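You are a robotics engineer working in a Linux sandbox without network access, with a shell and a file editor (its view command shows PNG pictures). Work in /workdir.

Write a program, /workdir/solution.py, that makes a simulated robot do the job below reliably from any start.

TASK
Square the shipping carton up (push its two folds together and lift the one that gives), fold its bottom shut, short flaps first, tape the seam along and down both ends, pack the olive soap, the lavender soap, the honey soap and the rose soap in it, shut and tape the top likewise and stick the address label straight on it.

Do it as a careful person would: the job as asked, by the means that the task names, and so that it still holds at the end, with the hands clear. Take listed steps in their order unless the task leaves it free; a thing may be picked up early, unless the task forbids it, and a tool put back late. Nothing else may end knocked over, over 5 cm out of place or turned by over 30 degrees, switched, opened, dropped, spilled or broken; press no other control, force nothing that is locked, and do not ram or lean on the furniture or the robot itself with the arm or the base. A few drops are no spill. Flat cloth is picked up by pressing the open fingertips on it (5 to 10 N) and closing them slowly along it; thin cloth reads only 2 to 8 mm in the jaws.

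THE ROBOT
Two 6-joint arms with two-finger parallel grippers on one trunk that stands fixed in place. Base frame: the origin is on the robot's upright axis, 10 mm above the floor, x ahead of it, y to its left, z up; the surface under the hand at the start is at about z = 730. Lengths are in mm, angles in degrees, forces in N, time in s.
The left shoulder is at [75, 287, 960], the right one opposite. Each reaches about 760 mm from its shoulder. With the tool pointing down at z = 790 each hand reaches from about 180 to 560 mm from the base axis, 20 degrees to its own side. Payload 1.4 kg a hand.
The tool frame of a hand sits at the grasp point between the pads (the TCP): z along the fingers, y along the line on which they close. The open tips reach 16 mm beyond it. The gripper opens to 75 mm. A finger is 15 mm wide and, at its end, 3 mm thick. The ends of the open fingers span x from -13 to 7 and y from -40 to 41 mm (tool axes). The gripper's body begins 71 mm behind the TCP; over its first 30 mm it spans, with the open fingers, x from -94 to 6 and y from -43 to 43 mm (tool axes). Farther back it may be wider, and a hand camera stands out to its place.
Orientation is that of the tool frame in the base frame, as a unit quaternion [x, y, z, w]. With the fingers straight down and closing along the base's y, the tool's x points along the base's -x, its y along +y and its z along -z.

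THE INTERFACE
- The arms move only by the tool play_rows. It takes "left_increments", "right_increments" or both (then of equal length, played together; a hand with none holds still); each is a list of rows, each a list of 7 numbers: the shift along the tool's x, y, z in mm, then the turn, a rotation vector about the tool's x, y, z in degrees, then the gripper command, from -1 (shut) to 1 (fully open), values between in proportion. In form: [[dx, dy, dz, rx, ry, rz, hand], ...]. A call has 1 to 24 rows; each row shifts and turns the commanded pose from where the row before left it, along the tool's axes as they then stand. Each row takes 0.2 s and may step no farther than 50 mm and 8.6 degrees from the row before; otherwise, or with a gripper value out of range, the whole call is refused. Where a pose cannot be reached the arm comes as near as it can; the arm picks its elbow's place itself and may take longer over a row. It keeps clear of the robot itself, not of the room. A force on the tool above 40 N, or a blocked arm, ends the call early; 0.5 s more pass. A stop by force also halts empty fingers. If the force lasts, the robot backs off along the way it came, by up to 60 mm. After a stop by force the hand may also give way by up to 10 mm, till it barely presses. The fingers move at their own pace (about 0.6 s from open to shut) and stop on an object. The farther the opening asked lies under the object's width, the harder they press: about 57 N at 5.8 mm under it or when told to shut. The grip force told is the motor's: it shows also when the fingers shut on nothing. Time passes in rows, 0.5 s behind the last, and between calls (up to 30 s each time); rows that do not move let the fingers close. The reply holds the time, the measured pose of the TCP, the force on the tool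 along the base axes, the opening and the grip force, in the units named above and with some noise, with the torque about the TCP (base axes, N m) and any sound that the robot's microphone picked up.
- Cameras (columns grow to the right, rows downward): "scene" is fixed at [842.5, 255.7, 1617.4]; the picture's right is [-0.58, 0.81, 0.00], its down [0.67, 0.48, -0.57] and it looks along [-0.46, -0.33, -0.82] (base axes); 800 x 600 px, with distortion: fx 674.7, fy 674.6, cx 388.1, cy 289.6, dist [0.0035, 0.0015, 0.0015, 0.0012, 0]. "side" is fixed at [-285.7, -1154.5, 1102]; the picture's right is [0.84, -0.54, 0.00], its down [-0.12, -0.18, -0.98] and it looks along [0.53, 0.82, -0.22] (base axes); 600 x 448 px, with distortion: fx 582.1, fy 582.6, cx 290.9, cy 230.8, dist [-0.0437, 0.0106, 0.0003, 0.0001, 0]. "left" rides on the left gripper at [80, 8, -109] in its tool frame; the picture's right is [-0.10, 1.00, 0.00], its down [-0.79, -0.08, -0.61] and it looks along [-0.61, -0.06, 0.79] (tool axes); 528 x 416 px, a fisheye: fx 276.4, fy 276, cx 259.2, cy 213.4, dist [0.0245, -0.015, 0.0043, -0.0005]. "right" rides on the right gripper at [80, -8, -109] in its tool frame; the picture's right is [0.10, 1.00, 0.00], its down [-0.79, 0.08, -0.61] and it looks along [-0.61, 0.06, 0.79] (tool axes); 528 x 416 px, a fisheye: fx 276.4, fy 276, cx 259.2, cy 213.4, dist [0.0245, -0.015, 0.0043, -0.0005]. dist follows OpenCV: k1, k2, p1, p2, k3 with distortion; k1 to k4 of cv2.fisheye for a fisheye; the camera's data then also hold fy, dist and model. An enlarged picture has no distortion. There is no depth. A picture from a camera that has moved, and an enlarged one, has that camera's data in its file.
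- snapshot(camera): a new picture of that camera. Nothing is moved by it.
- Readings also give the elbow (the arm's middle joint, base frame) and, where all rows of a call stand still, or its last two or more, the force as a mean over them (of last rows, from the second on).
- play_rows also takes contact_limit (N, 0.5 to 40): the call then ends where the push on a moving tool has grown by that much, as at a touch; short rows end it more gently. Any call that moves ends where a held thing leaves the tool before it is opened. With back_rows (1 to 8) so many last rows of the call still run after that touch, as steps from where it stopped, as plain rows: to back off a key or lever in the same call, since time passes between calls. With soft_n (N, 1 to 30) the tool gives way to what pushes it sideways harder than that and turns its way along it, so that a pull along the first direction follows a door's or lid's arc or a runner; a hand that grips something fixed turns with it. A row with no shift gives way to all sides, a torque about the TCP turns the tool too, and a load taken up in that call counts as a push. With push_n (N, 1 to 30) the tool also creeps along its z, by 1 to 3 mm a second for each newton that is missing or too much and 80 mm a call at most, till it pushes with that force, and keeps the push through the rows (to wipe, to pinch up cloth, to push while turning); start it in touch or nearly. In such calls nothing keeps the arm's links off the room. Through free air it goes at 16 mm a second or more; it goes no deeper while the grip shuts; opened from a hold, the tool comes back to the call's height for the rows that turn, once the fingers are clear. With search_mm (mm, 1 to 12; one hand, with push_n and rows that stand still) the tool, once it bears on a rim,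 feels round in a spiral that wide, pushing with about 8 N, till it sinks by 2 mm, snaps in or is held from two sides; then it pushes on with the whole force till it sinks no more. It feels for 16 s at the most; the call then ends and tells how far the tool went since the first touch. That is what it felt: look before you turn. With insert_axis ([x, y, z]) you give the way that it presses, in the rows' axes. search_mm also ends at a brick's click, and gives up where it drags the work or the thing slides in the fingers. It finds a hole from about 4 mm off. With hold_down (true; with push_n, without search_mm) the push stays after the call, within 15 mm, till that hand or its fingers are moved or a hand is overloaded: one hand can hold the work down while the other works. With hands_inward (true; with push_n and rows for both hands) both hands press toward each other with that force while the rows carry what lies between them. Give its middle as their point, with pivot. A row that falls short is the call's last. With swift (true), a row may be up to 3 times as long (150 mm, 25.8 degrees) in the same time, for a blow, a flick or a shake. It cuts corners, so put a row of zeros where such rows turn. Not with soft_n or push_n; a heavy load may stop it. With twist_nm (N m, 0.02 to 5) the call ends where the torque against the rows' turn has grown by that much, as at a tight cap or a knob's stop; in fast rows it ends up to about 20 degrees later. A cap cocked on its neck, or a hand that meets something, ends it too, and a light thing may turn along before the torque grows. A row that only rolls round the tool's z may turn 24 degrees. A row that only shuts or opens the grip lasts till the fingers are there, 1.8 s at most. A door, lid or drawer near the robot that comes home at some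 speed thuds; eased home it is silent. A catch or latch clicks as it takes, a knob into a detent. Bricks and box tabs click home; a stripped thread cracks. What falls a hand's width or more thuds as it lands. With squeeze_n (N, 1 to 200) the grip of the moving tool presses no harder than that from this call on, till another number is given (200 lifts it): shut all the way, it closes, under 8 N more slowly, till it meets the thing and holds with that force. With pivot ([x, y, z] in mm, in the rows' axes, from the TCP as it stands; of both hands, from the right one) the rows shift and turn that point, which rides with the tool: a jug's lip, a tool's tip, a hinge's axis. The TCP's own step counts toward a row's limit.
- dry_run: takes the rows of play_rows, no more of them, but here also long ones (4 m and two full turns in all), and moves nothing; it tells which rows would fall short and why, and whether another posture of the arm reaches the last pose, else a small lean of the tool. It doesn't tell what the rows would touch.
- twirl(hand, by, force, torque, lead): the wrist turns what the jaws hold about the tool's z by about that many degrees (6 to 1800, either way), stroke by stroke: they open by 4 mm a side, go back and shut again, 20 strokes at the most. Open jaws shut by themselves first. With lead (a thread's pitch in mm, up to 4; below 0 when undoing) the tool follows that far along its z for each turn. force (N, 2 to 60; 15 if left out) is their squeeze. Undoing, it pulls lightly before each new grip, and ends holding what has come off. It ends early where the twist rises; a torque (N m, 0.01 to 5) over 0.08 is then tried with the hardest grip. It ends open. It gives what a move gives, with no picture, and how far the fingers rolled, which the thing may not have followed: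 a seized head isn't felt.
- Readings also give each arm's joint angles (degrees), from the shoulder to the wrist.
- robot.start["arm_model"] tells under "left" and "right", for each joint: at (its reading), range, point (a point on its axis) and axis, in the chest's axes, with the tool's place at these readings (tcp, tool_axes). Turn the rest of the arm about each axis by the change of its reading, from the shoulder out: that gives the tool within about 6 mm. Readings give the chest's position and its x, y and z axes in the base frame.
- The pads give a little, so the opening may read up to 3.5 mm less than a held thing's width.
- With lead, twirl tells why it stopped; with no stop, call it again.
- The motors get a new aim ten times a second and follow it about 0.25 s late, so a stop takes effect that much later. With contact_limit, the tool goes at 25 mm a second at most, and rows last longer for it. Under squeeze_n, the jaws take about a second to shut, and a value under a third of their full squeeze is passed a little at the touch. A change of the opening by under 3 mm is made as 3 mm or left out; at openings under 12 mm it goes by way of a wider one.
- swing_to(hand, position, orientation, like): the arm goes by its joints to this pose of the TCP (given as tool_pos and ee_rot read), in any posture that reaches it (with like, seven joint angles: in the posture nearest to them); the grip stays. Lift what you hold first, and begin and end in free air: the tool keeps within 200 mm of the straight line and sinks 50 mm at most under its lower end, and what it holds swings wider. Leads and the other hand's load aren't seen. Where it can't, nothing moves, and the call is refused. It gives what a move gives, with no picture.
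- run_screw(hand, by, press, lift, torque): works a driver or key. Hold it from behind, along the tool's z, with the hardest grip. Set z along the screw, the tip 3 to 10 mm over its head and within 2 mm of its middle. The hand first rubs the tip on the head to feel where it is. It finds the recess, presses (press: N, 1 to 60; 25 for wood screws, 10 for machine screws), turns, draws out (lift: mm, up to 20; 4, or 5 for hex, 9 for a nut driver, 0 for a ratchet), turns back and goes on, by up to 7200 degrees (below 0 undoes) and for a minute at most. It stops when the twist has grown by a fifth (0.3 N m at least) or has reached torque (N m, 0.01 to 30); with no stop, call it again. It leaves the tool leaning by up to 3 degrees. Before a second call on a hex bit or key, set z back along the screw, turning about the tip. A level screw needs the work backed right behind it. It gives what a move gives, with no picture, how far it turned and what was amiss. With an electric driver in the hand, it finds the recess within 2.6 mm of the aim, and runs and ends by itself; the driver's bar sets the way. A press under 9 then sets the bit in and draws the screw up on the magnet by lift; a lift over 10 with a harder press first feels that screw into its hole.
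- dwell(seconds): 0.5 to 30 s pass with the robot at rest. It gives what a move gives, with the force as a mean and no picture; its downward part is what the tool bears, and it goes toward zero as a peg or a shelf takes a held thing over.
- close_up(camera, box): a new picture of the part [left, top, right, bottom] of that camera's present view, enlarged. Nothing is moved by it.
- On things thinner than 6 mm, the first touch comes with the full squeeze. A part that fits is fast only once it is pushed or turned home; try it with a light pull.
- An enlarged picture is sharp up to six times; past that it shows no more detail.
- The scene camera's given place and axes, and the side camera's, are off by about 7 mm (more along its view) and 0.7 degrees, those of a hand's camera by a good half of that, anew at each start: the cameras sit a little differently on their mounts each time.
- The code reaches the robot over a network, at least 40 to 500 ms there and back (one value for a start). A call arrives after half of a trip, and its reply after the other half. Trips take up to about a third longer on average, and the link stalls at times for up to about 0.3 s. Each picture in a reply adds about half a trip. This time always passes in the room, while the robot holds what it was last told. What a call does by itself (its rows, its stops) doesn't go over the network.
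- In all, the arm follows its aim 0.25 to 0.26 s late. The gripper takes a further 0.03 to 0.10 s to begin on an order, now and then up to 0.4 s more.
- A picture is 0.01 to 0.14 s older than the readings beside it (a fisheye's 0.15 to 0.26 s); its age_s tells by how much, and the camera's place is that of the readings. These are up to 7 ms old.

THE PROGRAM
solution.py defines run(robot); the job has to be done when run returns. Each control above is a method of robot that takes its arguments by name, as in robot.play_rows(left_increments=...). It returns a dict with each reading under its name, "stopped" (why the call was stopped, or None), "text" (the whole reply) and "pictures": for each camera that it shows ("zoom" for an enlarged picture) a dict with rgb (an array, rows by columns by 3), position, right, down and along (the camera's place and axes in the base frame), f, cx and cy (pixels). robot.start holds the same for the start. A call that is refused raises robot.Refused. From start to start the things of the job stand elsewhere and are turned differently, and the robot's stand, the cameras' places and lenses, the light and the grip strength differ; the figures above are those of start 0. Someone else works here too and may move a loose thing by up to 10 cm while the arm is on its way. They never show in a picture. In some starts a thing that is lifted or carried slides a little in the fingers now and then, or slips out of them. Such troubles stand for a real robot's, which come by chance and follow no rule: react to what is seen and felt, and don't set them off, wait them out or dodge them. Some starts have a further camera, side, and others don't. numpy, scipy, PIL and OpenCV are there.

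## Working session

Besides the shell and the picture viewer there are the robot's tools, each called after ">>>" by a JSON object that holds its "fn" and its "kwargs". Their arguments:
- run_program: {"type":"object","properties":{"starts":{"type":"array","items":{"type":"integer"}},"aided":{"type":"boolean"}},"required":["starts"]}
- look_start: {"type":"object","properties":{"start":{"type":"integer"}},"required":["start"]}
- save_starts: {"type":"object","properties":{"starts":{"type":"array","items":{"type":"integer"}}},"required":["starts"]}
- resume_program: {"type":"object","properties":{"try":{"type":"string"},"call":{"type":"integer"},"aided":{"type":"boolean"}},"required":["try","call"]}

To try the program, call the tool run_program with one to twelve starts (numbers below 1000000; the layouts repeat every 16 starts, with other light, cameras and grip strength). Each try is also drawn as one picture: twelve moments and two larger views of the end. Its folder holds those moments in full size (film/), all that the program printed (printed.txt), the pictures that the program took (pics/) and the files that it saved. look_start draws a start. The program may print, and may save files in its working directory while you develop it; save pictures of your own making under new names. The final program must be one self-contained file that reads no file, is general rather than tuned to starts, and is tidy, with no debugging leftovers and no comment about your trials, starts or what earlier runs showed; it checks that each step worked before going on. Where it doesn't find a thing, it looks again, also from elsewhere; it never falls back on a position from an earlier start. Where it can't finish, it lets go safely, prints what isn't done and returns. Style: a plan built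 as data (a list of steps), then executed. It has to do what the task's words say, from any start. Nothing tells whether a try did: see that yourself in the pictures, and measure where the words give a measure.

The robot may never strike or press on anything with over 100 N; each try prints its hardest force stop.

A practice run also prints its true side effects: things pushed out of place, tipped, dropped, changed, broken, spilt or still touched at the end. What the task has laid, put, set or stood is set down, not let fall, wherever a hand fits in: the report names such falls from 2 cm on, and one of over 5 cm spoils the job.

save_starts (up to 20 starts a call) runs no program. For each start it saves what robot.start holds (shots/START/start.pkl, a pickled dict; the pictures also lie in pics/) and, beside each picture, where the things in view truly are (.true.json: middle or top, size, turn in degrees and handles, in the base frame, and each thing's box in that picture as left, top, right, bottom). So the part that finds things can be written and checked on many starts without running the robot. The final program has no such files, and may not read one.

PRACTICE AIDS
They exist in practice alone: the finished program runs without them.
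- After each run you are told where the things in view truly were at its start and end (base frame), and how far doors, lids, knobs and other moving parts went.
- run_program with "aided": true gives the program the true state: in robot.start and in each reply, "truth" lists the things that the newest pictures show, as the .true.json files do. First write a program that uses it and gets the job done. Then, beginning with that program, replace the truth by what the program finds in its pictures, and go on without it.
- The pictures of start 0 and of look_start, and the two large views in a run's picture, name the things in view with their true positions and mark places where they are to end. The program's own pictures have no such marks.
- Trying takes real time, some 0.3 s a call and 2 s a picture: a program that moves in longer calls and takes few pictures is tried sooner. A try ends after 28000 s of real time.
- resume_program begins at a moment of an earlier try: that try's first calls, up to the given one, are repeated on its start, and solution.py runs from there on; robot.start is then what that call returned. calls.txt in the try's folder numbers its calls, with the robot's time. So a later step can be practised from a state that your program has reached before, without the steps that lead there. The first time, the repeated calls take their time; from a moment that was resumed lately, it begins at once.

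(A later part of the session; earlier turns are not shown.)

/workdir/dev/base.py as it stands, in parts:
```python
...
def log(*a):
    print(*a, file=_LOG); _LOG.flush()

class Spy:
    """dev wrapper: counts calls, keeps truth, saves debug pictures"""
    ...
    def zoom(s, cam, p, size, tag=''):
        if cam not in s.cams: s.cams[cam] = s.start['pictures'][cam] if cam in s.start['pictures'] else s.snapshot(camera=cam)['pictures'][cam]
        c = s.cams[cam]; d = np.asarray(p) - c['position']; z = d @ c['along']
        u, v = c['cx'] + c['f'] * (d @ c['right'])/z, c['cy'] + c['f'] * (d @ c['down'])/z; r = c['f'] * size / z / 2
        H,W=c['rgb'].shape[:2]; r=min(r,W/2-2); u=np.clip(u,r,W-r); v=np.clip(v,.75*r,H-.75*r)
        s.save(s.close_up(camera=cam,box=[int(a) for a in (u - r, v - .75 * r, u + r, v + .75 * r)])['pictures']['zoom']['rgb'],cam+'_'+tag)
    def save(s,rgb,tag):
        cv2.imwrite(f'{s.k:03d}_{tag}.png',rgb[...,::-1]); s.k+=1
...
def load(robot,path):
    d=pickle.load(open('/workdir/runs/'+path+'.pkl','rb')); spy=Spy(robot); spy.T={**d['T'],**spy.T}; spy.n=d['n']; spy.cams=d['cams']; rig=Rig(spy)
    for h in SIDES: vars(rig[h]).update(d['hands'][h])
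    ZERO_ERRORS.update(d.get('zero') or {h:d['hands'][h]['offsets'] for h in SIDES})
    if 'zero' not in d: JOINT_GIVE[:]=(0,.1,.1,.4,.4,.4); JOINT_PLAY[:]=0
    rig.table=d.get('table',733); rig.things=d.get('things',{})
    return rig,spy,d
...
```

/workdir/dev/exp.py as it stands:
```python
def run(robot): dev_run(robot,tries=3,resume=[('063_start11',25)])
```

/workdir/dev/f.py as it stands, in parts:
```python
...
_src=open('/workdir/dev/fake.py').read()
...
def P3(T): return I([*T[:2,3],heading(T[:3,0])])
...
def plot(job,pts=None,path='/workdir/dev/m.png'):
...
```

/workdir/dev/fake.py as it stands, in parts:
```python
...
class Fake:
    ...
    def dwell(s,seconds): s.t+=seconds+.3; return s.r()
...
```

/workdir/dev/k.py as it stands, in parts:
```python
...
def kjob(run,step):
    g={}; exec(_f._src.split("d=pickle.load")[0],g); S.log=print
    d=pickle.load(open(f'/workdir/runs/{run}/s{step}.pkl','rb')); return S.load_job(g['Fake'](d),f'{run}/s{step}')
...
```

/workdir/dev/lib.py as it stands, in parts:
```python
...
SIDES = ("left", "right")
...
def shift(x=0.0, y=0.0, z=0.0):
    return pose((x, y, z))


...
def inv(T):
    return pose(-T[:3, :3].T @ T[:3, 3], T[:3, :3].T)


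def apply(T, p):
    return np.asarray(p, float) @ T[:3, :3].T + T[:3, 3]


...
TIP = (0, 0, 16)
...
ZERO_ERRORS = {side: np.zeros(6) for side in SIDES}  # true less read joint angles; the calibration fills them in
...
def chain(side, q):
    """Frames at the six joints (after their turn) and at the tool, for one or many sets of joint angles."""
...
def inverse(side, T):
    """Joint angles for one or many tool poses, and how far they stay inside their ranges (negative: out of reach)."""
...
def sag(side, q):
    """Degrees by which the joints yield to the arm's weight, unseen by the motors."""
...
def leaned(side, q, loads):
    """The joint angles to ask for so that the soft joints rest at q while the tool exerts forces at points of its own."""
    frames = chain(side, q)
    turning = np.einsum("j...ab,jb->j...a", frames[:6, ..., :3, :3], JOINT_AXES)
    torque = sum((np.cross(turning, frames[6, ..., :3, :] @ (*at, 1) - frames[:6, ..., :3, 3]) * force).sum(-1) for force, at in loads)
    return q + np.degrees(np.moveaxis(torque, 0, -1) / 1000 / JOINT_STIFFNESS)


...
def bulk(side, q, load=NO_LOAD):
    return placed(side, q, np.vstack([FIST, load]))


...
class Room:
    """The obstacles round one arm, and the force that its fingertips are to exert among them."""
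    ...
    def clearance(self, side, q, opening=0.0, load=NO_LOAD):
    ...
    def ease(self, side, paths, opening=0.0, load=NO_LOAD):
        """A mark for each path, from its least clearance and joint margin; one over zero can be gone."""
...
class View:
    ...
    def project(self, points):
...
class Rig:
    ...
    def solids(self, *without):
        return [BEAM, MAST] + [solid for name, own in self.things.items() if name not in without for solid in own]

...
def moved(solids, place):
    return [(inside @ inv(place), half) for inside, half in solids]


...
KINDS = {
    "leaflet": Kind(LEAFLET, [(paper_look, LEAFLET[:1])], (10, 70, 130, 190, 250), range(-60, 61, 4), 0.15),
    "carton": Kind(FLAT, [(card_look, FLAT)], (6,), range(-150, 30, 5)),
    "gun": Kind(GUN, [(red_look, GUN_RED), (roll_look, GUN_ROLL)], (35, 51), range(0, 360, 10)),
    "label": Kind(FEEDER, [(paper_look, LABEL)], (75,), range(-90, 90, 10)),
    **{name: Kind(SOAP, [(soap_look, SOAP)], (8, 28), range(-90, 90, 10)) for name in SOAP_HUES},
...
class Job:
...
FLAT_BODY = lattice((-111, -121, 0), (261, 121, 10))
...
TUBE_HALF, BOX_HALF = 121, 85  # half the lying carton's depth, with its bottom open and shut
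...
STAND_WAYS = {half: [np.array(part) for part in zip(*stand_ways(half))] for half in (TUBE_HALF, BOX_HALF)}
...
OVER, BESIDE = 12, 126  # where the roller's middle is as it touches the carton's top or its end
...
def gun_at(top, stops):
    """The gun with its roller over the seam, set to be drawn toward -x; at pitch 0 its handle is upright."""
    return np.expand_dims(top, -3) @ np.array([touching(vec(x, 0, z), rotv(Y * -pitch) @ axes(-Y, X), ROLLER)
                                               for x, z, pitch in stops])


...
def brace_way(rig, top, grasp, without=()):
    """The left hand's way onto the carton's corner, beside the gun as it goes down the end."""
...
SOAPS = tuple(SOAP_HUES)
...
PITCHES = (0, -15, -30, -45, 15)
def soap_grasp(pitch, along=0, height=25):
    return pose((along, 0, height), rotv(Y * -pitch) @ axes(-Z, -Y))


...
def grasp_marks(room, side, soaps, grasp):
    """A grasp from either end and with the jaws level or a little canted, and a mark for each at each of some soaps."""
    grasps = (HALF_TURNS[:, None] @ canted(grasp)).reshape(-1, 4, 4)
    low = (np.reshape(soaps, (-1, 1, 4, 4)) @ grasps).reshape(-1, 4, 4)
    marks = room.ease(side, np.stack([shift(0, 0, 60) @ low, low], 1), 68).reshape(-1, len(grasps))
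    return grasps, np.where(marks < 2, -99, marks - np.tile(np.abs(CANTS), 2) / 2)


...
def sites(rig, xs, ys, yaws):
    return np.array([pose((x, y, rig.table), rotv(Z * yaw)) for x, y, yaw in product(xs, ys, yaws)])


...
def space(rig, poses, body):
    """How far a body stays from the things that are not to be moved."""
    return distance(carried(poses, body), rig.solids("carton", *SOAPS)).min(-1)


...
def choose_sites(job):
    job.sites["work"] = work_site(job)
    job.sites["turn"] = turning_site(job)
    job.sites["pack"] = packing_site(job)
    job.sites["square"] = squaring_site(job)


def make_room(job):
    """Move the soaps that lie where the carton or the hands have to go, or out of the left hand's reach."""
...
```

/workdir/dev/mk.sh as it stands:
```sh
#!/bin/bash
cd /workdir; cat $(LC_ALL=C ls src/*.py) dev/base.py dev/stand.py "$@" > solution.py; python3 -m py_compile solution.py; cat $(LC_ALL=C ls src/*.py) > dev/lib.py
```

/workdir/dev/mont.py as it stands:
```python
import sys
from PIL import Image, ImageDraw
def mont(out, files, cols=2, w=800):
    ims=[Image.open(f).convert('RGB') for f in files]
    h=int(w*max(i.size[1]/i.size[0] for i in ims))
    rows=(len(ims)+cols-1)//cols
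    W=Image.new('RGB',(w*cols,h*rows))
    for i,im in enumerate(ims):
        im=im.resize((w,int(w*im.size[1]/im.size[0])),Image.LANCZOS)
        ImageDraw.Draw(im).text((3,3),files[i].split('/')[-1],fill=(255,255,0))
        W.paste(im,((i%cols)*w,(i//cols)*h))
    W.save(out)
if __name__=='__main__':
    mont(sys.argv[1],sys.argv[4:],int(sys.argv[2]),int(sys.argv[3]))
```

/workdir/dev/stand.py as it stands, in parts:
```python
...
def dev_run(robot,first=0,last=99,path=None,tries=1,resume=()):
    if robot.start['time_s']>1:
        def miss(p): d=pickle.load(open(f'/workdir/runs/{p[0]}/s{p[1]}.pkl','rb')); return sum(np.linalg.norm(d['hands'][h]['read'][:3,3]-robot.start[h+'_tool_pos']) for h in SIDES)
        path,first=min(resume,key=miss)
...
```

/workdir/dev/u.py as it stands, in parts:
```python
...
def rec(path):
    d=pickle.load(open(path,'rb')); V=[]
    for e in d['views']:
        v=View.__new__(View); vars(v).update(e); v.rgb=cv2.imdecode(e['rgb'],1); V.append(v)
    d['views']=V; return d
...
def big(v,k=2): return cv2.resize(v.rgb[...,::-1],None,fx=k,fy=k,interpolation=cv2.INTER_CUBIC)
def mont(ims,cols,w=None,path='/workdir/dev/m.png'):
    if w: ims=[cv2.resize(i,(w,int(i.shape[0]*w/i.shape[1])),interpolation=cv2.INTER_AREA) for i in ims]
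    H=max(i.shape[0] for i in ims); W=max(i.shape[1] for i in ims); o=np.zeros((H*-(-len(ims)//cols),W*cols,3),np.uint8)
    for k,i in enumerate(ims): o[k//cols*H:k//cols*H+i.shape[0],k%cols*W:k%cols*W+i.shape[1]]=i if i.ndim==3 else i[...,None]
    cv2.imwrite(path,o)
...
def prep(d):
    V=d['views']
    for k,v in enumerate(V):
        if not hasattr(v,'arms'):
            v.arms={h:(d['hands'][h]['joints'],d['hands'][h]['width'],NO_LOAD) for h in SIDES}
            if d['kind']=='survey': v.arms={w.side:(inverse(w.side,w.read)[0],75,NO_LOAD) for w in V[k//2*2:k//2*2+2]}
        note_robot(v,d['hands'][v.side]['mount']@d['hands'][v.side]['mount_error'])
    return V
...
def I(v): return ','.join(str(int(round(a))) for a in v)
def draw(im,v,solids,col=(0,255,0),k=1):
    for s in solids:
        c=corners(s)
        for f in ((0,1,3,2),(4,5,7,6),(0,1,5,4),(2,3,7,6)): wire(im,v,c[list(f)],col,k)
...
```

```bash
cd /workdir && for a in "53 2" "62 2" "54 2" "63 15"; do set -- $a; echo "== $1"; sed -n "/^#$2 /,/^#$(($2+1)) /p" runs/065_start$1/log.txt | cut -c1-60 | tr -s ' ' | tr '\n' ';'; echo; done; cat > dev/t12.py <<'EOF'
from u import *
ims=[]
for p in sys.argv[1:]:
    d=rec(glob.glob('/workdir/runs/'+p+'*')[0]); v=prep(d)[-1]; n=d['kind']; im=big(v); S=KINDS[n].solids
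    draw(im,v,moved(S,d['near']),(0,0,255),2); draw(im,v,moved(S,d['place']),k=2)
    u=np.clip(2*v.project(d['place'][:3,3]),(250,200),(806,632)).astype(int); ims.append(im[u[1]-200:u[1]+200,u[0]-250:u[0]+250]); cv2.putText(ims[-1],p[-16:],(2,14),0,.5,(0,255,255))
    print(p,[(I(t['centre']),t['yaw']) for k,t in d['T'].items() if k.startswith(n)])
mont(ims,4,400)
EOF
```

```text
== 53
#2 [60] 95s move the soaps out of the way; [63] olive r d 0,0,0 q 98/0; shift olive r -> 500,170 -45; [67] olive r d 3,-1,0 q 98/0; [80] olive r d 2,2,0 q 99/0; shift olive l -> 520,190 -15; [84] olive l d -2,2,0 q 95/3; [96] lavender r d -1,1,-1 q 97/0; shift lavender l -> 440,230 -30; [100] lavender l d 3,-2,0 q 95/2; [103] stopped in row 3 (left hand): the held thing left th;TROUBLE [103] stopped in row 3 (left hand): the held thing l; [110] carton r 402,-276,-92 d -5,-1,0 a 2 true [2.0] q 92/; [113] lavender r d -2,4,2 q 97/1; shift lavender l -> 440,230 -30; [117] lavender l d 3,-3,-2 q 95/2; [129] honey r d 0,1,0 q 80/0; shift honey l -> 620,170 -30; [134] honey l d 0,-2,-1 q 91/4;TROUBLE [136] the honey soap is not in the fingers @make_roo; [144] carton r 403,-278,-92 d 2,1,0 a 2 true [2.0] q 92/1; [148] honey l d -30,-49,-2 q 83/8; shift honey l -> 620,170 -30; [152] honey l d -15,13,1 q 74/24;TROUBLE [152] the honey is no longer under the hand @make_ro;GAVE UP;
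== 62
#2 [60] 95s move the soaps out of the way; [63] olive l d 0,-2,-1 q 94/2; shift olive l -> 520,290 0; [67] olive l d 0,2,1 q 95/2; [80] honey l d 0,0,0 q 97/0; shift honey l -> 580,390 -30; [83] honey l d 1,0,0 q 95/2; [96] rose l d 0,0,0 q 93/1; shift rose l -> 460,110 -45; [99] rose l d 37,132,-72 q 29/1;TROUBLE [99] the rose is no longer under the hand @make_room; [107] carton l 332,-123,-117 d -5,0,-1 a 2 true [2.0] q 79; [110] rose l d -96,-16,1 q 95/1; shift rose l -> 620,250 -30; [113] rose l d 1,1,-1 q 96/1;TROUBLE [115] the rose soap is not in the fingers @make_room; [124] carton l 333,-125,-117 d 1,1,0 a 2 true [2.0] q 80/3; [127] rose l d -2,-2,0 q 91/1; shift rose r -> 540,90 -45; [131] rose r d 3,0,1 q 97/1;#3 [141] 205s look at the flat carton;
== 54
#2 [60] 106s move the soaps out of the way; [63] olive l d 0,-2,0 q 95/2; shift olive l -> 440,330 0; [67] olive l d -1,1,0 q 94/2; [80] lavender l d 0,-2,0 q 97/1; shift lavender l -> 580,330 -30; [83] lavender l d 1,2,1 q 95/2; [96] honey l d -1,2,0 q 95/1; shift honey l -> 600,210 -30; [99] honey l d 2,-1,0 q 95/2; [112] rose l d -1,1,0 q 96/0;TROUBLE [112] no hand can move the rose soap @make_room>shif; [119] carton r 475,-181,-53 d -4,2,-1 a 2 true [2.0] q 95/; [122] rose l d 0,1,-1 q 95/1;TROUBLE [122] no hand can move the rose soap @make_room>shif; [130] carton r 474,-179,-53 d -2,0,0 a 2 true [2.0] q 95/2; [133] rose l d 0,-1,0 q 94/1;TROUBLE [133] no hand can move the rose soap @make_room>shif;GAVE UP;
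== 63
#15 [373] 745s pack soap 1 of 4; [377] olive l d 1,0,1 q 94/2; berth 19,16,12 16; [381] olive l d -1,1,0 q 97/1;TROUBLE [383] the olive soap is not in the fingers @pack>tak; [391] carton r 366,-78,-146 d -1,0,0 a 2,-2,6,2 true 0,-0,; [395] olive l d 22,82,2 q 97/1; berth 19,16,12 16; shift olive l -> 420,290 -30; [399] olive l d 0,2,0 q 93/3; [412] olive l d 0,2,1 q 95/1; [425] carton l 364,-84,-146 d 5,3,1 a 3,3,1,0 true 0,-0,1,;#16 [426] 850s pack soap 2 of 4;
```

```bash
cd /workdir/dev && python3 t12.py 065_start53/rec_0129 065_start53/rec_0134 065_start53/rec_0148 065_start53/rec_0152 065_start62/rec_0110 065_start62/rec_0113 065_start62/rec_0127 065_start54/rec_0112
```

```text
065_start53/rec_0129 [('386,126,757', -104.0)]
065_start53/rec_0134 [('386,126,757', -104.0)]
065_start53/rec_0148 [('417,89,767', -110.0)]
065_start53/rec_0152 [('417,89,767', -110.0)]
065_start62/rec_0110 [('523,-12,747', -135.0)]
065_start62/rec_0113 [('523,-12,747', -135.0)]
065_start62/rec_0127 [('524,-13,747', -135.0)]
065_start54/rec_0112 [('573,100,751', -12.0)]
```

View /workdir/dev/m.png

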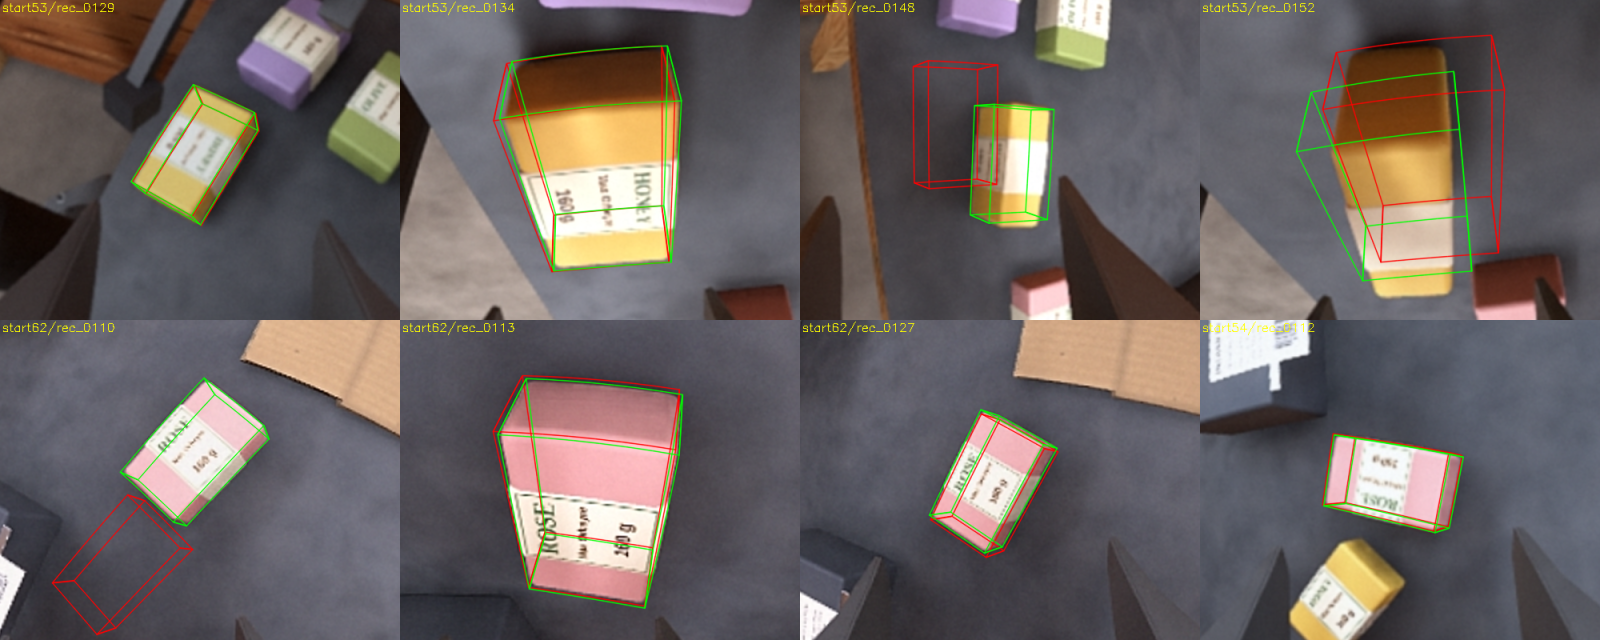

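```bash
cd /workdir && cat > dev/exp_peek.py <<'EOF'
def run(robot):
    r=robot.start; s=Spy(robot)
    h=min(SIDES,key=lambda h:r[h+'_tool_pos'][2])
    log(h,r[h+'_tool_pos'],r[h+'_gripper_width'],r[h+'_finger_force'],r[h+'_wrist_force'],Rotation.from_quat(r[h+'_ee_rot']).as_matrix()[2].round(2).tolist())
    s.zoom('scene',r[h+'_tool_pos'],220); s.save(robot.snapshot(camera=h)['pictures'][h]['rgb'],h)
    r=robot.dwell(seconds=1); log(r[h+'_gripper_width'],r[h+'_finger_force'])
EOF
dev/mk.sh dev/exp_peek.py; sed -n '113,116p' runs/065_start62/calls.txt; sed -n '134,137p' runs/065_start53/calls.txt
```

```text
113 167.5 s snapshot
114 169.2 s play_rows
115 170.5 s play_rows
116 170.6 s close_up
134 209.6 s snapshot
135 211.1 s play_rows
136 214.1 s play_rows
137 214.2 s close_up
```

>>> {"fn": "resume_program", "kwargs": {"try": "065_start62", "call": 115}}

```text
start 62: the program ran to its end; ended at 173 s after 4 calls; force stops 0; side effects: so soap3 is still touched; picture: runs/066_start62/film.png
truly, at the start (base frame, mm): shipping carton middle [333.0, -128.0, 732.0], turned -117.0 degrees; olive soap middle [377.0, 51.0, 747.0], turned 154.0 degrees; shipping carton inside top [298.0, -110.0, 809.0], turned -117.0 degrees; lavender soap middle [514.0, 183.0, 747.0], turned -27.0 degrees; honey soap middle [517.0, -15.0, 747.0], turned -17.0 degrees; rose soap middle [580.0, 67.0, 747.0], turned -135.0 degrees; address label middle [680.0, 72.0, 805.0], turned -122.0 degrees; shipping carton left wall middle [349.0, -97.0, 739.0], turned to 2.0 degrees (shut 90.0, open 0.0); shipping carton left bottom flap middle [278.0, -60.0, 739.0], turned to 0.0 degrees (shut 90.0, open 0.0); shipping carton front bottom flap middle [258.0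, -89.0, 732.0], turned to 0.0 degrees (shut 90.0, open 0.0); shipping carton left top flap middle [420.0, -133.0, 739.0], turned to 0.0 degrees (shut 90.0, open 0.0); shipping carton front top flap middle [408.0, -166.0, 732.0], turned to 0.0 degrees (shut 90.0, open 0.0); shipping carton back wall middle [265.0, -261.0, 741.0], turned to 178.0 degrees (shut 90.0, open 0.0); shipping carton back bottom flap middle [190.0, -223.0, 741.0], turned to 0.0 degrees (shut 90.0, open 0.0); shipping carton back top flap middle [339.0, -299.0, 741.0], turned to 0.0 degrees (shut 90.0, open 0.0); shipping carton right top flap middle [320.0, -329.0, 735.0], turned to -0.0 degrees (shut 90.0, open 0.0)
truly, at the end (base frame, mm): shipping carton middle [333.0, -128.0, 732.0], turned -117.0 degrees; olive soap middle [526.0, 286.0, 747.0], turned -111.0 degrees; shipping carton inside top [298.0, -110.0, 809.0], turned -117.0 degrees; lavender soap middle [514.0, 183.0, 747.0], turned -27.0 degrees; honey soap middle [588.0, 383.0, 747.0], turned 69.0 degrees; rose soap middle [524.0, -13.0, 747.0], turned -135.0 degrees; address label middle [680.0, 72.0, 805.0], turned -122.0 degrees; shipping carton left top flap middle [420.0, -133.0, 739.0], turned to 0.0 degrees (shut 90.0, open 0.0); shipping carton left wall middle [349.0, -97.0, 739.0], turned to 2.0 degrees (shut 90.0, open 0.0); shipping carton front top flap middle [408.0, -166.0, 732.0], turned to 0.0 degrees (shut 90.0, open 0.0); label feeder middle [712.0, 52.0, 768.0], turned -122.0 degrees; shipping carton left bottom flap middle [278.0, -60.0, 739.0], turned to 0.0 degrees (shut 90.0, open 0.0); shipping carton front bottom flap middle [258.0, -89.0, 732.0], turned to 0.0 degrees (shut 90.0, open 0.0); shipping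 carton back top flap middle [339.0, -299.0, 741.0], turned to 0.0 degrees (shut 90.0, open 0.0); shipping carton back wall middle [265.0, -261.0, 741.0], turned to 178.0 degrees (shut 90.0, open 0.0); shipping carton right top flap middle [320.0, -329.0, 735.0], turned to -0.0 degrees (shut 90.0, open 0.0)
truly, parts that move: shipping carton left wall turns from 90 (shut) to 0 (open) degrees: 2 at the start, 2 to 2 on the way, 2 at the end; shipping carton left bottom flap turns from 90 (shut) to 0 (open) degrees: 0 at the start, 0 to 0 on the way, 0 at the end; shipping carton front bottom flap turns from 90 (shut) to 0 (open) degrees: 0 at the start, 0 to 0 on the way, 0 at the end; shipping carton left top flap turns from 90 (shut) to 0 (open) degrees: 0 at the start, 0 to 0 on the way, 0 at the end; shipping carton front top flap turns from 90 (shut) to 0 (open) degrees: 0 at the start, 0 to 0 on the way, 0 at the end; shipping carton back wall turns from 90 (shut) to 0 (open) degrees: 178 at the start, 178 to 178 on the way, 178 at the end; shipping carton back bottom flap turns from 90 (shut) to 0 (open) degrees: 0 at the start, 0 to 0 on the way, 0 at the end; shipping carton back top flap turns from 90 (shut) to 0 (open) degrees: 0 at the start, 0 to 0 on the way, 0 at the end
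```

>>> {"fn": "resume_program", "kwargs": {"try": "065_start53", "call": 136}}

```text
start 53: the program ran to its end; ended at 216 s after 4 calls; force stops 0; side effects: none; picture: runs/067_start53/film.png
truly, at the start (base frame, mm): shipping carton middle [401.0, -272.0, 742.0], turned -91.0 degrees; olive soap middle [611.0, -16.0, 757.0], turned 19.0 degrees; shipping carton inside top [361.0, -271.0, 819.0], turned -91.0 degrees; lavender soap middle [478.0, 59.0, 757.0], turned -28.0 degrees; honey soap middle [386.0, 126.0, 757.0], turned -104.0 degrees; rose soap middle [430.0, -64.0, 757.0], turned -99.0 degrees; address label middle [609.0, -186.0, 815.0], turned -88.0 degrees; shipping carton left bottom flap middle [322.0, -235.0, 749.0], turned to 0.0 degrees (shut 90.0, open 0.0); shipping carton front bottom flap middle [317.0, -270.0, 742.0], turned to 0.0 degrees (shut 90.0, open 0.0); shipping carton left wall middle [402.0, -237.0, 749.0], turned to 2.0 degrees (shut 90.0, open 0.0); shipping carton left top flap middle [482.0, -239.0, 749.0], turned to 0.0 degrees (shut 90.0, open 0.0); shipping carton front top flap middle [485.0, -274.0, 742.0], turned to 0.0 degrees (shut 90.0, open 0.0); shipping carton back bottom flap middle [314.0, -420.0, 751.0], turned to 0.0 degrees (shut 90.0, open 0.0); shipping carton back wall middle [397.0, -422.0, 751.0], turned to 178.0 degrees (shut 90.0, open 0.0); shipping carton right bottom flap middle [317.0, -455.0, 745.0], turned to -0.0 degrees (shut 90.0, open 0.0); shipping carton right wall middle [397.0, -457.0, 745.0], turned to 2.0 degrees (shut 90.0, open 0.0)
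truly, at the end (base frame, mm): olive soap middle [516.0, 195.0, 757.0], turned 70.0 degrees; shipping carton inside top [361.0, -271.0, 819.0], turned -91.0 degrees; lavender soap middle [436.0, 234.0, 757.0], turned 69.0 degrees; honey soap middle [417.0, 89.0, 767.0], turned -110.0 degrees; rose soap middle [430.0, -64.0, 757.0], turned -99.0 degrees; address label middle [609.0, -186.0, 815.0], turned -88.0 degrees; shipping carton left bottom flap middle [322.0, -235.0, 749.0], turned to 0.0 degrees (shut 90.0, open 0.0); shipping carton front bottom flap middle [317.0, -270.0, 742.0], turned to 0.0 degrees (shut 90.0, open 0.0); shipping carton left wall middle [402.0, -237.0, 749.0], turned to 2.0 degrees (shut 90.0, open 0.0); shipping carton back bottom flap middle [314.0, -420.0, 751.0], turned to 0.0 degrees (shut 90.0, open 0.0); shipping carton back wall middle [397.0, -422.0, 751.0], turned to 178.0 degrees (shut 90.0, open 0.0); shipping carton right bottom flap middle [317.0, -455.0, 745.0], turned to -0.0 degrees (shut 90.0, open 0.0); shipping carton left top flap middle [482.0, -239.0, 749.0], turned to 0.0 degrees (shut 90.0, open 0.0); shipping carton front top flap middle [485.0, -274.0, 742.0], turned to 0.0 degrees (shut 90.0, open 0.0); shipping carton right wall middle [397.0, -457.0, 745.0], turned to 2.0 degrees (shut 90.0, open 0.0); shipping carton back top flap middle [481.0, -424.0, 751.0], turned to 0.0 degrees (shut 90.0, open 0.0)
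truly, parts that move: shipping carton left bottom flap turns from 90 (shut) to 0 (open) degrees: 0 at the start, 0 to 0 on the way, 0 at the end; shipping carton front bottom flap turns from 90 (shut) to 0 (open) degrees: 0 at the start, 0 to 0 on the way, 0 at the end; shipping carton left wall turns from 90 (shut) to 0 (open) degrees: 2 at the start, 2 to 2 on the way, 2 at the end; shipping carton left top flap turns from 90 (shut) to 0 (open) degrees: 0 at the start, 0 to 0 on the way, 0 at the end; shipping carton front top flap turns from 90 (shut) to 0 (open) degrees: 0 at the start, 0 to 0 on the way, 0 at the end; shipping carton back bottom flap turns from 90 (shut) to 0 (open) degrees: 0 at the start, 0 to 0 on the way, 0 at the end; shipping carton back wall turns from 90 (shut) to 0 (open) degrees: 178 at the start, 178 to 178 on the way, 178 at the end; shipping carton right bottom flap turns from 90 (shut) to 0 (open) degrees: -0 at the start, -0 to -0 on the way, -0 at the end
```

```bash
cd /workdir && cat runs/06[67]*/log.txt; python3 dev/mont.py dev/m.png 4 400 runs/06[67]*/0*.png
```

```text
left [522.8, -13.8, 760.5] 58.2 32.3 [1.6, -2.3, 3.5] [-0.45, -0.3, -0.84]
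58.2 32.0
left [390.5, 121.4, 764.9] 0.0 41.5 [0.4, 0.6, 0.3] [-0.48, 0.02, -0.88]
0.0 42.1
```

View /workdir/dev/m.png

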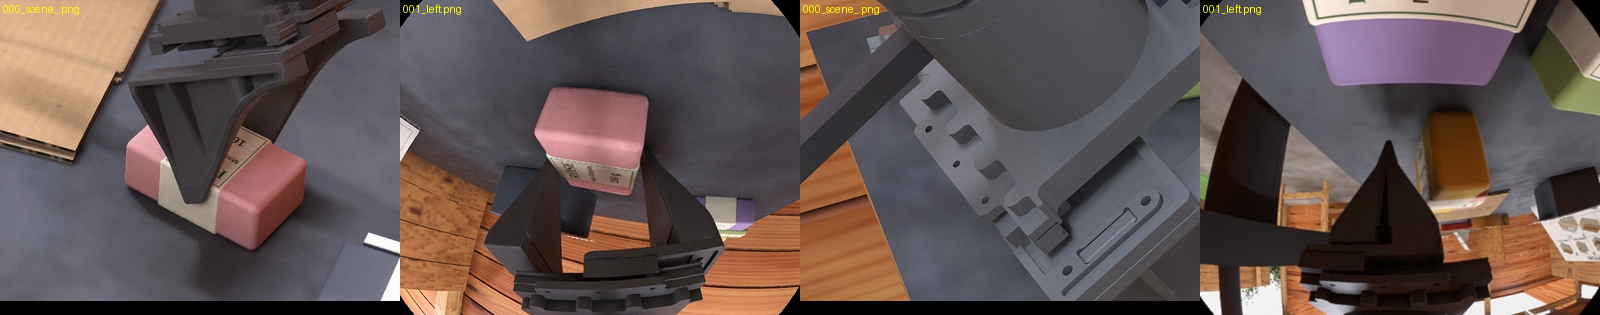

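```bash
cd /workdir && dev/mk.sh dev/exp.py; cat dev/k.py; sed -n 1,30p dev/f.py | cut -c1-220 | grep -n "def " ; sed -n '/^#1 /,/^#2 /p' runs/065_start54/log.txt runs/065_start61/log.txt | grep site
```

```text
"""kjob(run,step): offline job from a kept state"""
import sys; sys.path.insert(0,'/workdir/dev')
from f import *
import f as _f
def kjob(run,step):
    g={}; exec(_f._src.split("d=pickle.load")[0],g); S.log=print
    d=pickle.load(open(f'/workdir/runs/{run}/s{step}.pkl','rb')); return S.load_job(g['Fake'](d),f'{run}/s{step}')
def nearest(side,T,opening=0,n=4):
    q=inverse(side,T)[0]; own=np.vstack([FINGERS,PALM]); p,r=placed(side,q,own); d=distance(p,[BEAM])-r
    print('q',I(q),*[f"{k-len(own)}:{I(p[k])}/{r[k]:.0f}={d[k]:.0f}" for k in np.argsort(d)[:n]])
4:def mkjob(n,last=1):
9:def why(rig,side,P,opening=0,load=NO_LOAD,more={}):
13:def P3(T): return I([*T[:2,3],heading(T[:3,0])])
14:def fails(rig,f,*a,show=True):
22:def plot(job,pts=None,path='/workdir/dev/m.png'):
  site shut 450,-160 -52 d 1
  site turn 455,-165 -78 d 1
  site pack 440,20 -122 d 5
  site square 410,-220 -96 d 4
  site shut 430,-180 -55 d 2
  site turn 395,-190 -78 d 2
  site pack 365,-140 -146 d 4
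TROUBLE [59] there is no room to square the carton @choose_sites>squaring_site>first_workable
  site shut 430,-180 -55 d 2
  site turn 395,-190 -78 d 2
  site pack 365,-140 -146 d 4
TROUBLE [67] there is no room to square the carton @choose_sites>squaring_site>first_workable
  site shut 430,-180 -55 d 2
  site turn 395,-190 -78 d 2
  site pack 365,-140 -146 d 4
TROUBLE [74] there is no room to square the carton @choose_sites>squaring_site>first_workable
```

```bash
cd /workdir/dev && sed -n 1,3p f.py; sed -n 22,30p f.py | cut -c1-200; cat >> k.py <<'EOF'
import glob
def rjob(run,n):
    """offline job from a record"""
    g={}; exec(_f._src.split("d=pickle.load")[0],g); S.log=print
    d=pickle.load(open(glob.glob(f'/workdir/runs/{run}/rec_{n:04d}*')[0],'rb')); job=S.Job(S.Spy(g['Fake'](d))); rig=job.rig
    for h in SIDES: vars(rig[h]).update(d['hands'][h])
    S.ZERO_ERRORS.update(d['zero']); rig.table=d['table']; rig.things=d['things']; st=dict(d['state']); vars(job.scene).update(st.pop('scene')); vars(job).update(st); return job
EOF
cat > t.py <<'EOF'
from k import *
job=rjob('065_start54',122); rig=job.rig
room=Room(rig.table,rig.solids('rose'))
for side in SIDES: print(side,[round(grasp_marks(room,side,job.scene['rose'],soap_grasp(p))[1].max()) for p in PITCHES])
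try: make_room(job)
except Trouble as e:
    import traceback; F={f.f_code.co_name:dict(f.f_locals) for f,_ in traceback.walk_tb(e.__traceback__)}; sp=F['shift_soap']['spots']; print(len(sp),F['make_room']['handy'],F['make_room']['amiss'],list(F), np.sort(F['shift_soap']['worth'])[-5:])
    plot(job,sp[:,:3,3],'/tmp/a.png')
job=kjob('065_start61',1)
try: choose_sites(job)
except Trouble as e:
    F={f.f_code.co_name:dict(f.f_locals) for f,_ in traceback.walk_tb(e.__traceback__)}; s=F['squaring_site']; o=np.argsort(s['dislike'])[:14]
    for k in o:
        try: s['rehearse'](s['poses'][k]); r='ok'
        except Trouble as e: r=str(e)
        print(P3(s['poses'][k]),round(s['dislike'][k]),[round(m[k]) for m in s['marks']],r)
plot(job,None,'/tmp/b.png')
EOF
python3 t.py; python3 mont.py m.png 2 600 /tmp/a.png /tmp/b.png
```

```text
"""job(layout) = offline job on a cached scene"""
import os,sys,pickle,time; os.environ['OFFLINE']='1'; sys.path.insert(0,'/workdir'); sys.path.insert(0,'/workdir/dev')
_src=open('/workdir/dev/fake.py').read()
def plot(job,pts=None,path='/workdir/dev/m.png'):
    im=np.full((350,560,3),255,np.uint8); px=lambda c:(((850,600)-c[:,:2])/2.3)[:,::-1].astype(np.int32)
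    for x in range(100,900,100): cv2.polylines(im,[px(np.array([[x,-900],[x,900]]))],0,(225,225,225) if x!=400 else (170,170,170))
    for y in range(-700,600,100): cv2.polylines(im,[px(np.array([[0,y],[900,y]]))],0,(225,225,225) if y else (170,170,170))
    for n,sol in {**job.rig.things,'walls':moved([block(HERE,(0,0,0),(840,-1390,1))],job.scene.corner),'b':[BEAM]}.items():
        for s in sol: cv2.polylines(im,[cv2.convexHull(px(corners(s)))],True,(0,160,0) if n in SOAP_HUES else (0,0,0))
        if n in SOAP_HUES: cv2.putText(im,n[0],tuple(int(a) for a in px(corners(s)).mean(0)),0,.4,(0,0,0))
    for p in ([] if pts is None else px(pts)): cv2.circle(im,tuple(int(a) for a in p),2,(0,0,255),-1)
    return im
left [-99, 6, 18, 20, -99]
right [-99, -99, -99, 0, -99]
0 {'olive': [True, False], 'lavender': [True, False], 'honey': [True, False], 'rose': [True, True]} ['rose'] ['<module>', 'make_room', 'shift_soap', '<lambda>', 'check'] []
  site shut 430,-180 -55 d 2
  site turn 395,-190 -78 d 2
  site pack 365,-140 -146 d 4
365,-140,-88 12 [23, 22] no hand has a clear way to the upper flap
350,-120,-88 14 [23, 23] no hand has a clear way to the upper flap
350,-140,-88 15 [23, 22] no hand has a clear way to the upper flap
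365,-140,-80 15 [23, 22] no hand has a clear way to the upper flap
365,-60,-88 15 [23, 23] no hand has a clear way to the upper flap
350,-100,-88 16 [23, 23] no hand has a clear way to the upper flap
350,-60,-88 16 [23, 23] no hand has a clear way to the upper flap
365,-140,-72 17 [23, 22] no hand has a clear way to the upper flap
380,-140,-64 17 [23, 19] no hand has a clear way to the upper flap
380,-160,-64 17 [23, 17] no hand has a clear way to the upper flap
350,-40,-88 17 [23, 23] no hand has a clear way to the upper flap
350,-80,-88 18 [23, 23] no hand has a clear way to the upper flap
365,-120,-72 19 [23, 22] no hand has a clear way to the upper flap
365,-160,-72 19 [23, 19] no hand has a clear way to the upper flapTraceback (most recent call last):
  File "/workdir/dev/mont.py", line 14, in <module>
    mont(sys.argv[1],sys.argv[4:],int(sys.argv[2]),int(sys.argv[3]))
    ~~~~^^^^^^^^^^^^^^^^^^^^^^^^^^^^^^^^^^^^^^^^^^^^^^^^^^^^^^^^^^^^
  File "/workdir/dev/mont.py", line 4, in mont
    ims=[Image.open(f).convert('RGB') for f in files]
         ~~~~~~~~~~^^^
    fp = builtins.open(filename, "rb")
FileNotFoundError: [Errno 2] No such file or directory: '/tmp/a.png'
```

View /workdir/dev/m.png

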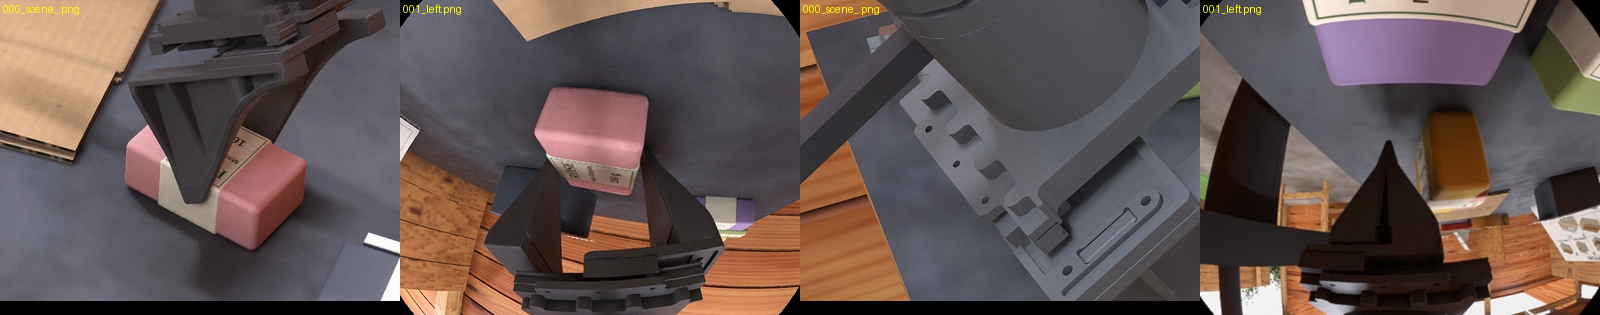

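```bash
cd /workdir/dev && cat > t.py <<'EOF'
from k import *
import traceback
job=rjob('065_start54',122); rig=job.rig
try: make_room(job)
except Trouble as e:
    F={f.f_code.co_name:dict(f.f_locals) for f,_ in traceback.walk_tb(e.__traceback__)}; job.rig.things['z']=F['make_room']['zones']; a=plot(job)
job=kjob('065_start61',1); b=plot(job); rig=job.rig
cv2.imwrite('/workdir/dev/m.png',np.hstack([a,b]))
ways,ends,dis=STAND_WAYS[TUBE_HALF]; room=Room(rig.table,rig.solids('carton',*SOAPS))
for yaw in (-104,-88,-72):
  print(yaw)
  for x in (425,410,395,380,365,350):
    P=sites(rig,[x],range(80,-341,-30),[yaw])
    print(x,' '.join(f"{max(room.ease(s,T@ways[:,(0,1,5,9,12,13)],45).max() for s in SIDES):3.0f}/{sp:<3.0f}" for T,sp in zip(P,space(rig,P,FLAT_BODY))))
EOF
python3 t.py
```

```text
-104
425  21/2    21/3    22/-2   22/-10  22/-10  21/-10  21/-10  21/-10  18/-10  17/3    10/-10   6/-10   5/-10  -1/-10   1/-10
410  17/16   17/8    17/13   17/0    17/-8   17/-4   18/-10  18/-7   18/1    18/7    10/-10   8/-10   4/-10   1/-10  -1/-10
395   7/31    6/22    6/19    8/15    7/2     9/3    10/-2   10/7    10/16   10/10   10/-10  10/-10   4/-10   3/-10  -0/-10
380  -2/46   -0/36   -0/30   -0/29    3/16    6/8     1/13    0/21    0/30   -0/14    0/-5    0/-8    0/-10   0/-10   1/-10
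365  -0/44   -2/44   -2/44   -1/40   -0/31   -1/22   -0/27   -0/36   -0/44   -0/18   -1/9    -1/-3   -1/3    -0/-8   -1/-10
350  -1/29   -0/29   -2/29   -1/29   -0/29   -1/29   -0/29   -1/29   -2/29   -0/27   -1/24   -0/12   -0/4    -0/3    -0/-5 
-88
425  18/-10  18/-8   18/-7   18/-9   18/-10  17/-3   17/-4   17/-6   14/2     1/11   -2/-10  -1/-10  -0/-10  -0/-10   1/-10
410  11/0    11/-2   11/7    11/5    11/3    11/2    10/10   10/8    10/17    7/15   -1/-7   -0/-10   1/-10  -1/-10  -1/-10
395   4/14    4/13    4/16    4/19    4/17    4/17    4/22    3/22    2/31    1/17    1/-10   0/-10   1/-10   0/-10   1/-10
380  -0/29   -0/27   -0/30   -1/34   -1/32   -0/32   -0/35   -1/37   -0/45   -0/21   -1/-8   -1/-10  -0/-10  -1/-10  -2/-10
365  -1/43   -2/42   -0/45   -1/48   -1/46   -0/47   -1/50   -2/51   -0/54   -1/24   -0/-5   -0/-10  -0/-10  -0/-10  -1/-10
350  -0/58   -0/57   -0/59   -1/62   -3/61   -1/62   -0/64   -0/65   -0/57   -1/28   -0/-1   -1/-10  -1/-10  -0/-10  -0/-10
-72
425  22/-10  22/-10  22/-10  22/-10  22/-10  21/-0   21/9    17/18   17/28   16/24    2/-2   -2/-10   1/-10   5/-10   7/-10
410  18/-10  18/-10  18/-10  18/-5   17/5    17/14   13/23   12/32    7/42    7/28    6/2     1/-10   2/-10   8/-10   9/-10
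395  13/-10  13/-9   11/1     9/9     9/19    8/28    7/37    5/47    0/56   -1/34   -1/5     0/-10   3/-10   7/-10  11/-10
380   8/-4    4/6     1/14   -1/24   -1/33   -0/42   -1/52   -1/61   -0/67    1/38    1/9     1/-10   4/-10   4/-10   3/-10
365   2/10   -0/20   -0/29   -0/38   -0/48   -3/56   -1/66   -2/75   -0/71   -0/43   -1/15   -0/-10  -0/-10  -0/-10  -1/-10
350  -0/25   -0/34   -0/43   -1/53   -0/61   -0/61   -0/61   -0/61   -1/61   -0/48   -0/19   -1/-7   -1/-10  -0/-10  -0/-10
```

View /workdir/dev/m.png

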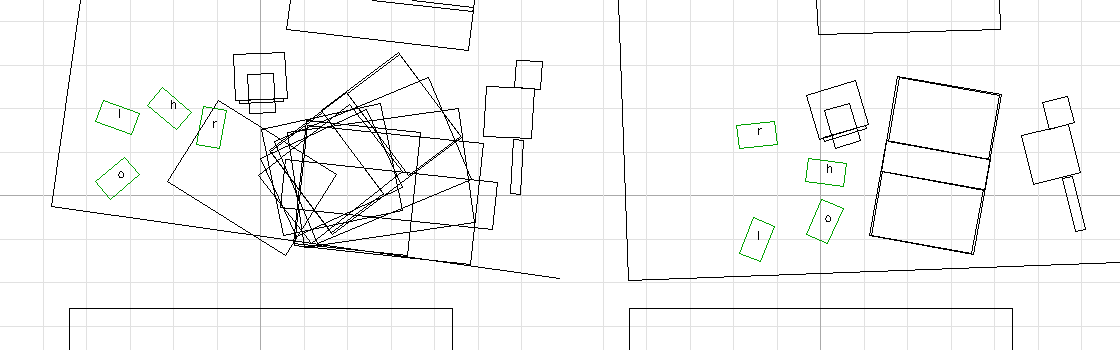

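```bash
cd /workdir/dev && cat exp_dry.py | cut -c1-220; cat > t.py <<'EOF'
from k import *
import glob
def seg(A,B):
    a=np.concatenate([np.linspace(p,q,30) for p,q in zip(A,A[1:])]); b=np.concatenate([np.linspace(p,q,30) for p,q in zip(B,B[1:])])
    d=np.linalg.norm(a[:,None]-b,axis=-1); i,j=np.unravel_index(d.argmin(),d.shape); return f'{d.min():.0f}({i/30:.1f},{j/30:.1f})'
for p in sorted(glob.glob('/workdir/runs/06[235]*/rec*held.pkl'))[0::3]:
    run,n=p.split('/')[-2],int(p[-13:-9]); job=rjob(run,n); rig=job.rig; top=job.box@shift(0,0,job.rim+4); r=rig['right']
    try: b=brace_way(rig,top,inv(r.held))[1]
    except Trouble: continue
    ql=leaned('left',inverse('left',b)[0],[(-20*Z,TIP)]); ql=ql-S.ZERO_ERRORS['left']-sag('left',ql)
    out=[]
    for T in gun_at(top,[(-102,OVER,53),(-135,-16,55),(-126,-55,55),(-126,-55,30),(-166,-55,15)])@inv(r.held):
        q=leaned('right',inverse('right',T)[0],[r.burden]); q=q-S.ZERO_ERRORS['right']-sag('right',q)
        out.append(f"{Room(0,[],bulk('left',ql)).clearance('right',q):.0f}:"+seg(chain('left',ql)[:,:3,3],chain('right',q)[:,:3,3]))
    print(run[-7:],n,I(apply(inv(top),b[:3,3])),*out)
EOF
python3 t.py
```

```text
def run(robot):
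    rig=Rig(robot); rng=np.random.default_rng(1); h=rig['left']; out=[]
    rig.swing({'right':forward('right',vec(-40,-20,110,65,0,0))})
    rig.swing({'left':pose((430,60,900),down(-30))})
    A=ATTITUDES; n=0; t0=time.time()
    while n<450 and time.time()-t0<500:
        T=pose((420,rng.uniform(-200,250),rng.choice([rng.uniform(740,780),rng.uniform(780,940)])),A[rng.integers(len(A))])
        P=np.array([shift(-8*k)@T for k in range(45)]); q,m=inverse('left',P); c=Room(0,[BEAM]).clearance('left',q)
        k=np.flatnonzero(c<60)
        if not len(k) or c[0]<45: continue
        a=k[0]; b=min(a+23,45); e=np.flatnonzero(c<-15)
        if not len(e): continue
        b=min(b,e[0]+1)
        if m[a:b].min()<3: continue
        mid=np.array([blend(h.aim,P[a],s) for s in np.linspace(0,1,15)]); q2,m2=inverse('left',mid)
        if m2.min()<3 or Room(0,[BEAM]).clearance('left',q2).min()<40: continue
        W=[h.aim,*P[a:b]]; t=robot.dry_run(left_increments=[h.row(X_,Y_) for X_,Y_ in zip(W,W[1:])])['text']; out.append((P[a:b],t)); n+=1
    pickle.dump(out,open('dry.pkl','wb'))
start11 219 -51,65,15 28:100(2.7,6.0) 19:111(2.6,6.0) 51:140(2.7,6.0) 32:115(2.8,6.0) 24:110(2.9,6.0)
start11 515 -51,65,15 37:108(2.7,6.0) 57:125(2.7,6.0) 38:150(2.8,6.0) 28:116(3.2,6.0) 21:112(2.9,6.0)
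start50 263 -96,65,15 32:104(2.7,6.0) 10:102(2.6,6.0) 36:126(2.7,6.0) 31:117(2.8,6.0) 28:116(2.8,6.0)
start50 322 -96,65,15 28:102(2.7,6.0) 6:100(2.6,6.0) 31:125(2.6,6.0) 31:116(2.8,6.0) 28:115(2.8,6.0)
start50 629 -51,65,15 39:105(2.6,6.0) 35:116(2.6,6.0) 60:139(2.7,6.0) 29:110(2.8,6.0) 26:107(2.8,6.0)
start51 246 -81,65,15 24:95(2.7,6.0) 16:102(2.6,6.0) 47:130(2.7,6.0) 22:110(2.9,6.0) 17:107(2.9,6.0)
start62 305 -66,65,15 27:95(2.7,6.0) 18:107(2.6,6.0) 51:136(2.7,6.0) 25:110(2.9,6.0) 18:105(2.9,6.0)
start62 620 -51,65,15 35:104(2.7,6.0) 58:123(2.7,6.0) 30:147(2.8,6.0) 22:111(2.9,6.0) 16:106(2.9,6.0)
start63 252 -81,65,15 26:96(2.7,6.0) 15:105(2.6,6.0) 46:134(2.7,6.0) 25:111(2.9,6.0) 18:106(2.9,6.0)
start63 593 -51,65,15 41:102(2.7,6.0) 45:122(2.6,6.0) 25:148(2.7,6.0) 24:108(2.9,6.0) 16:102(2.9,6.0)
```

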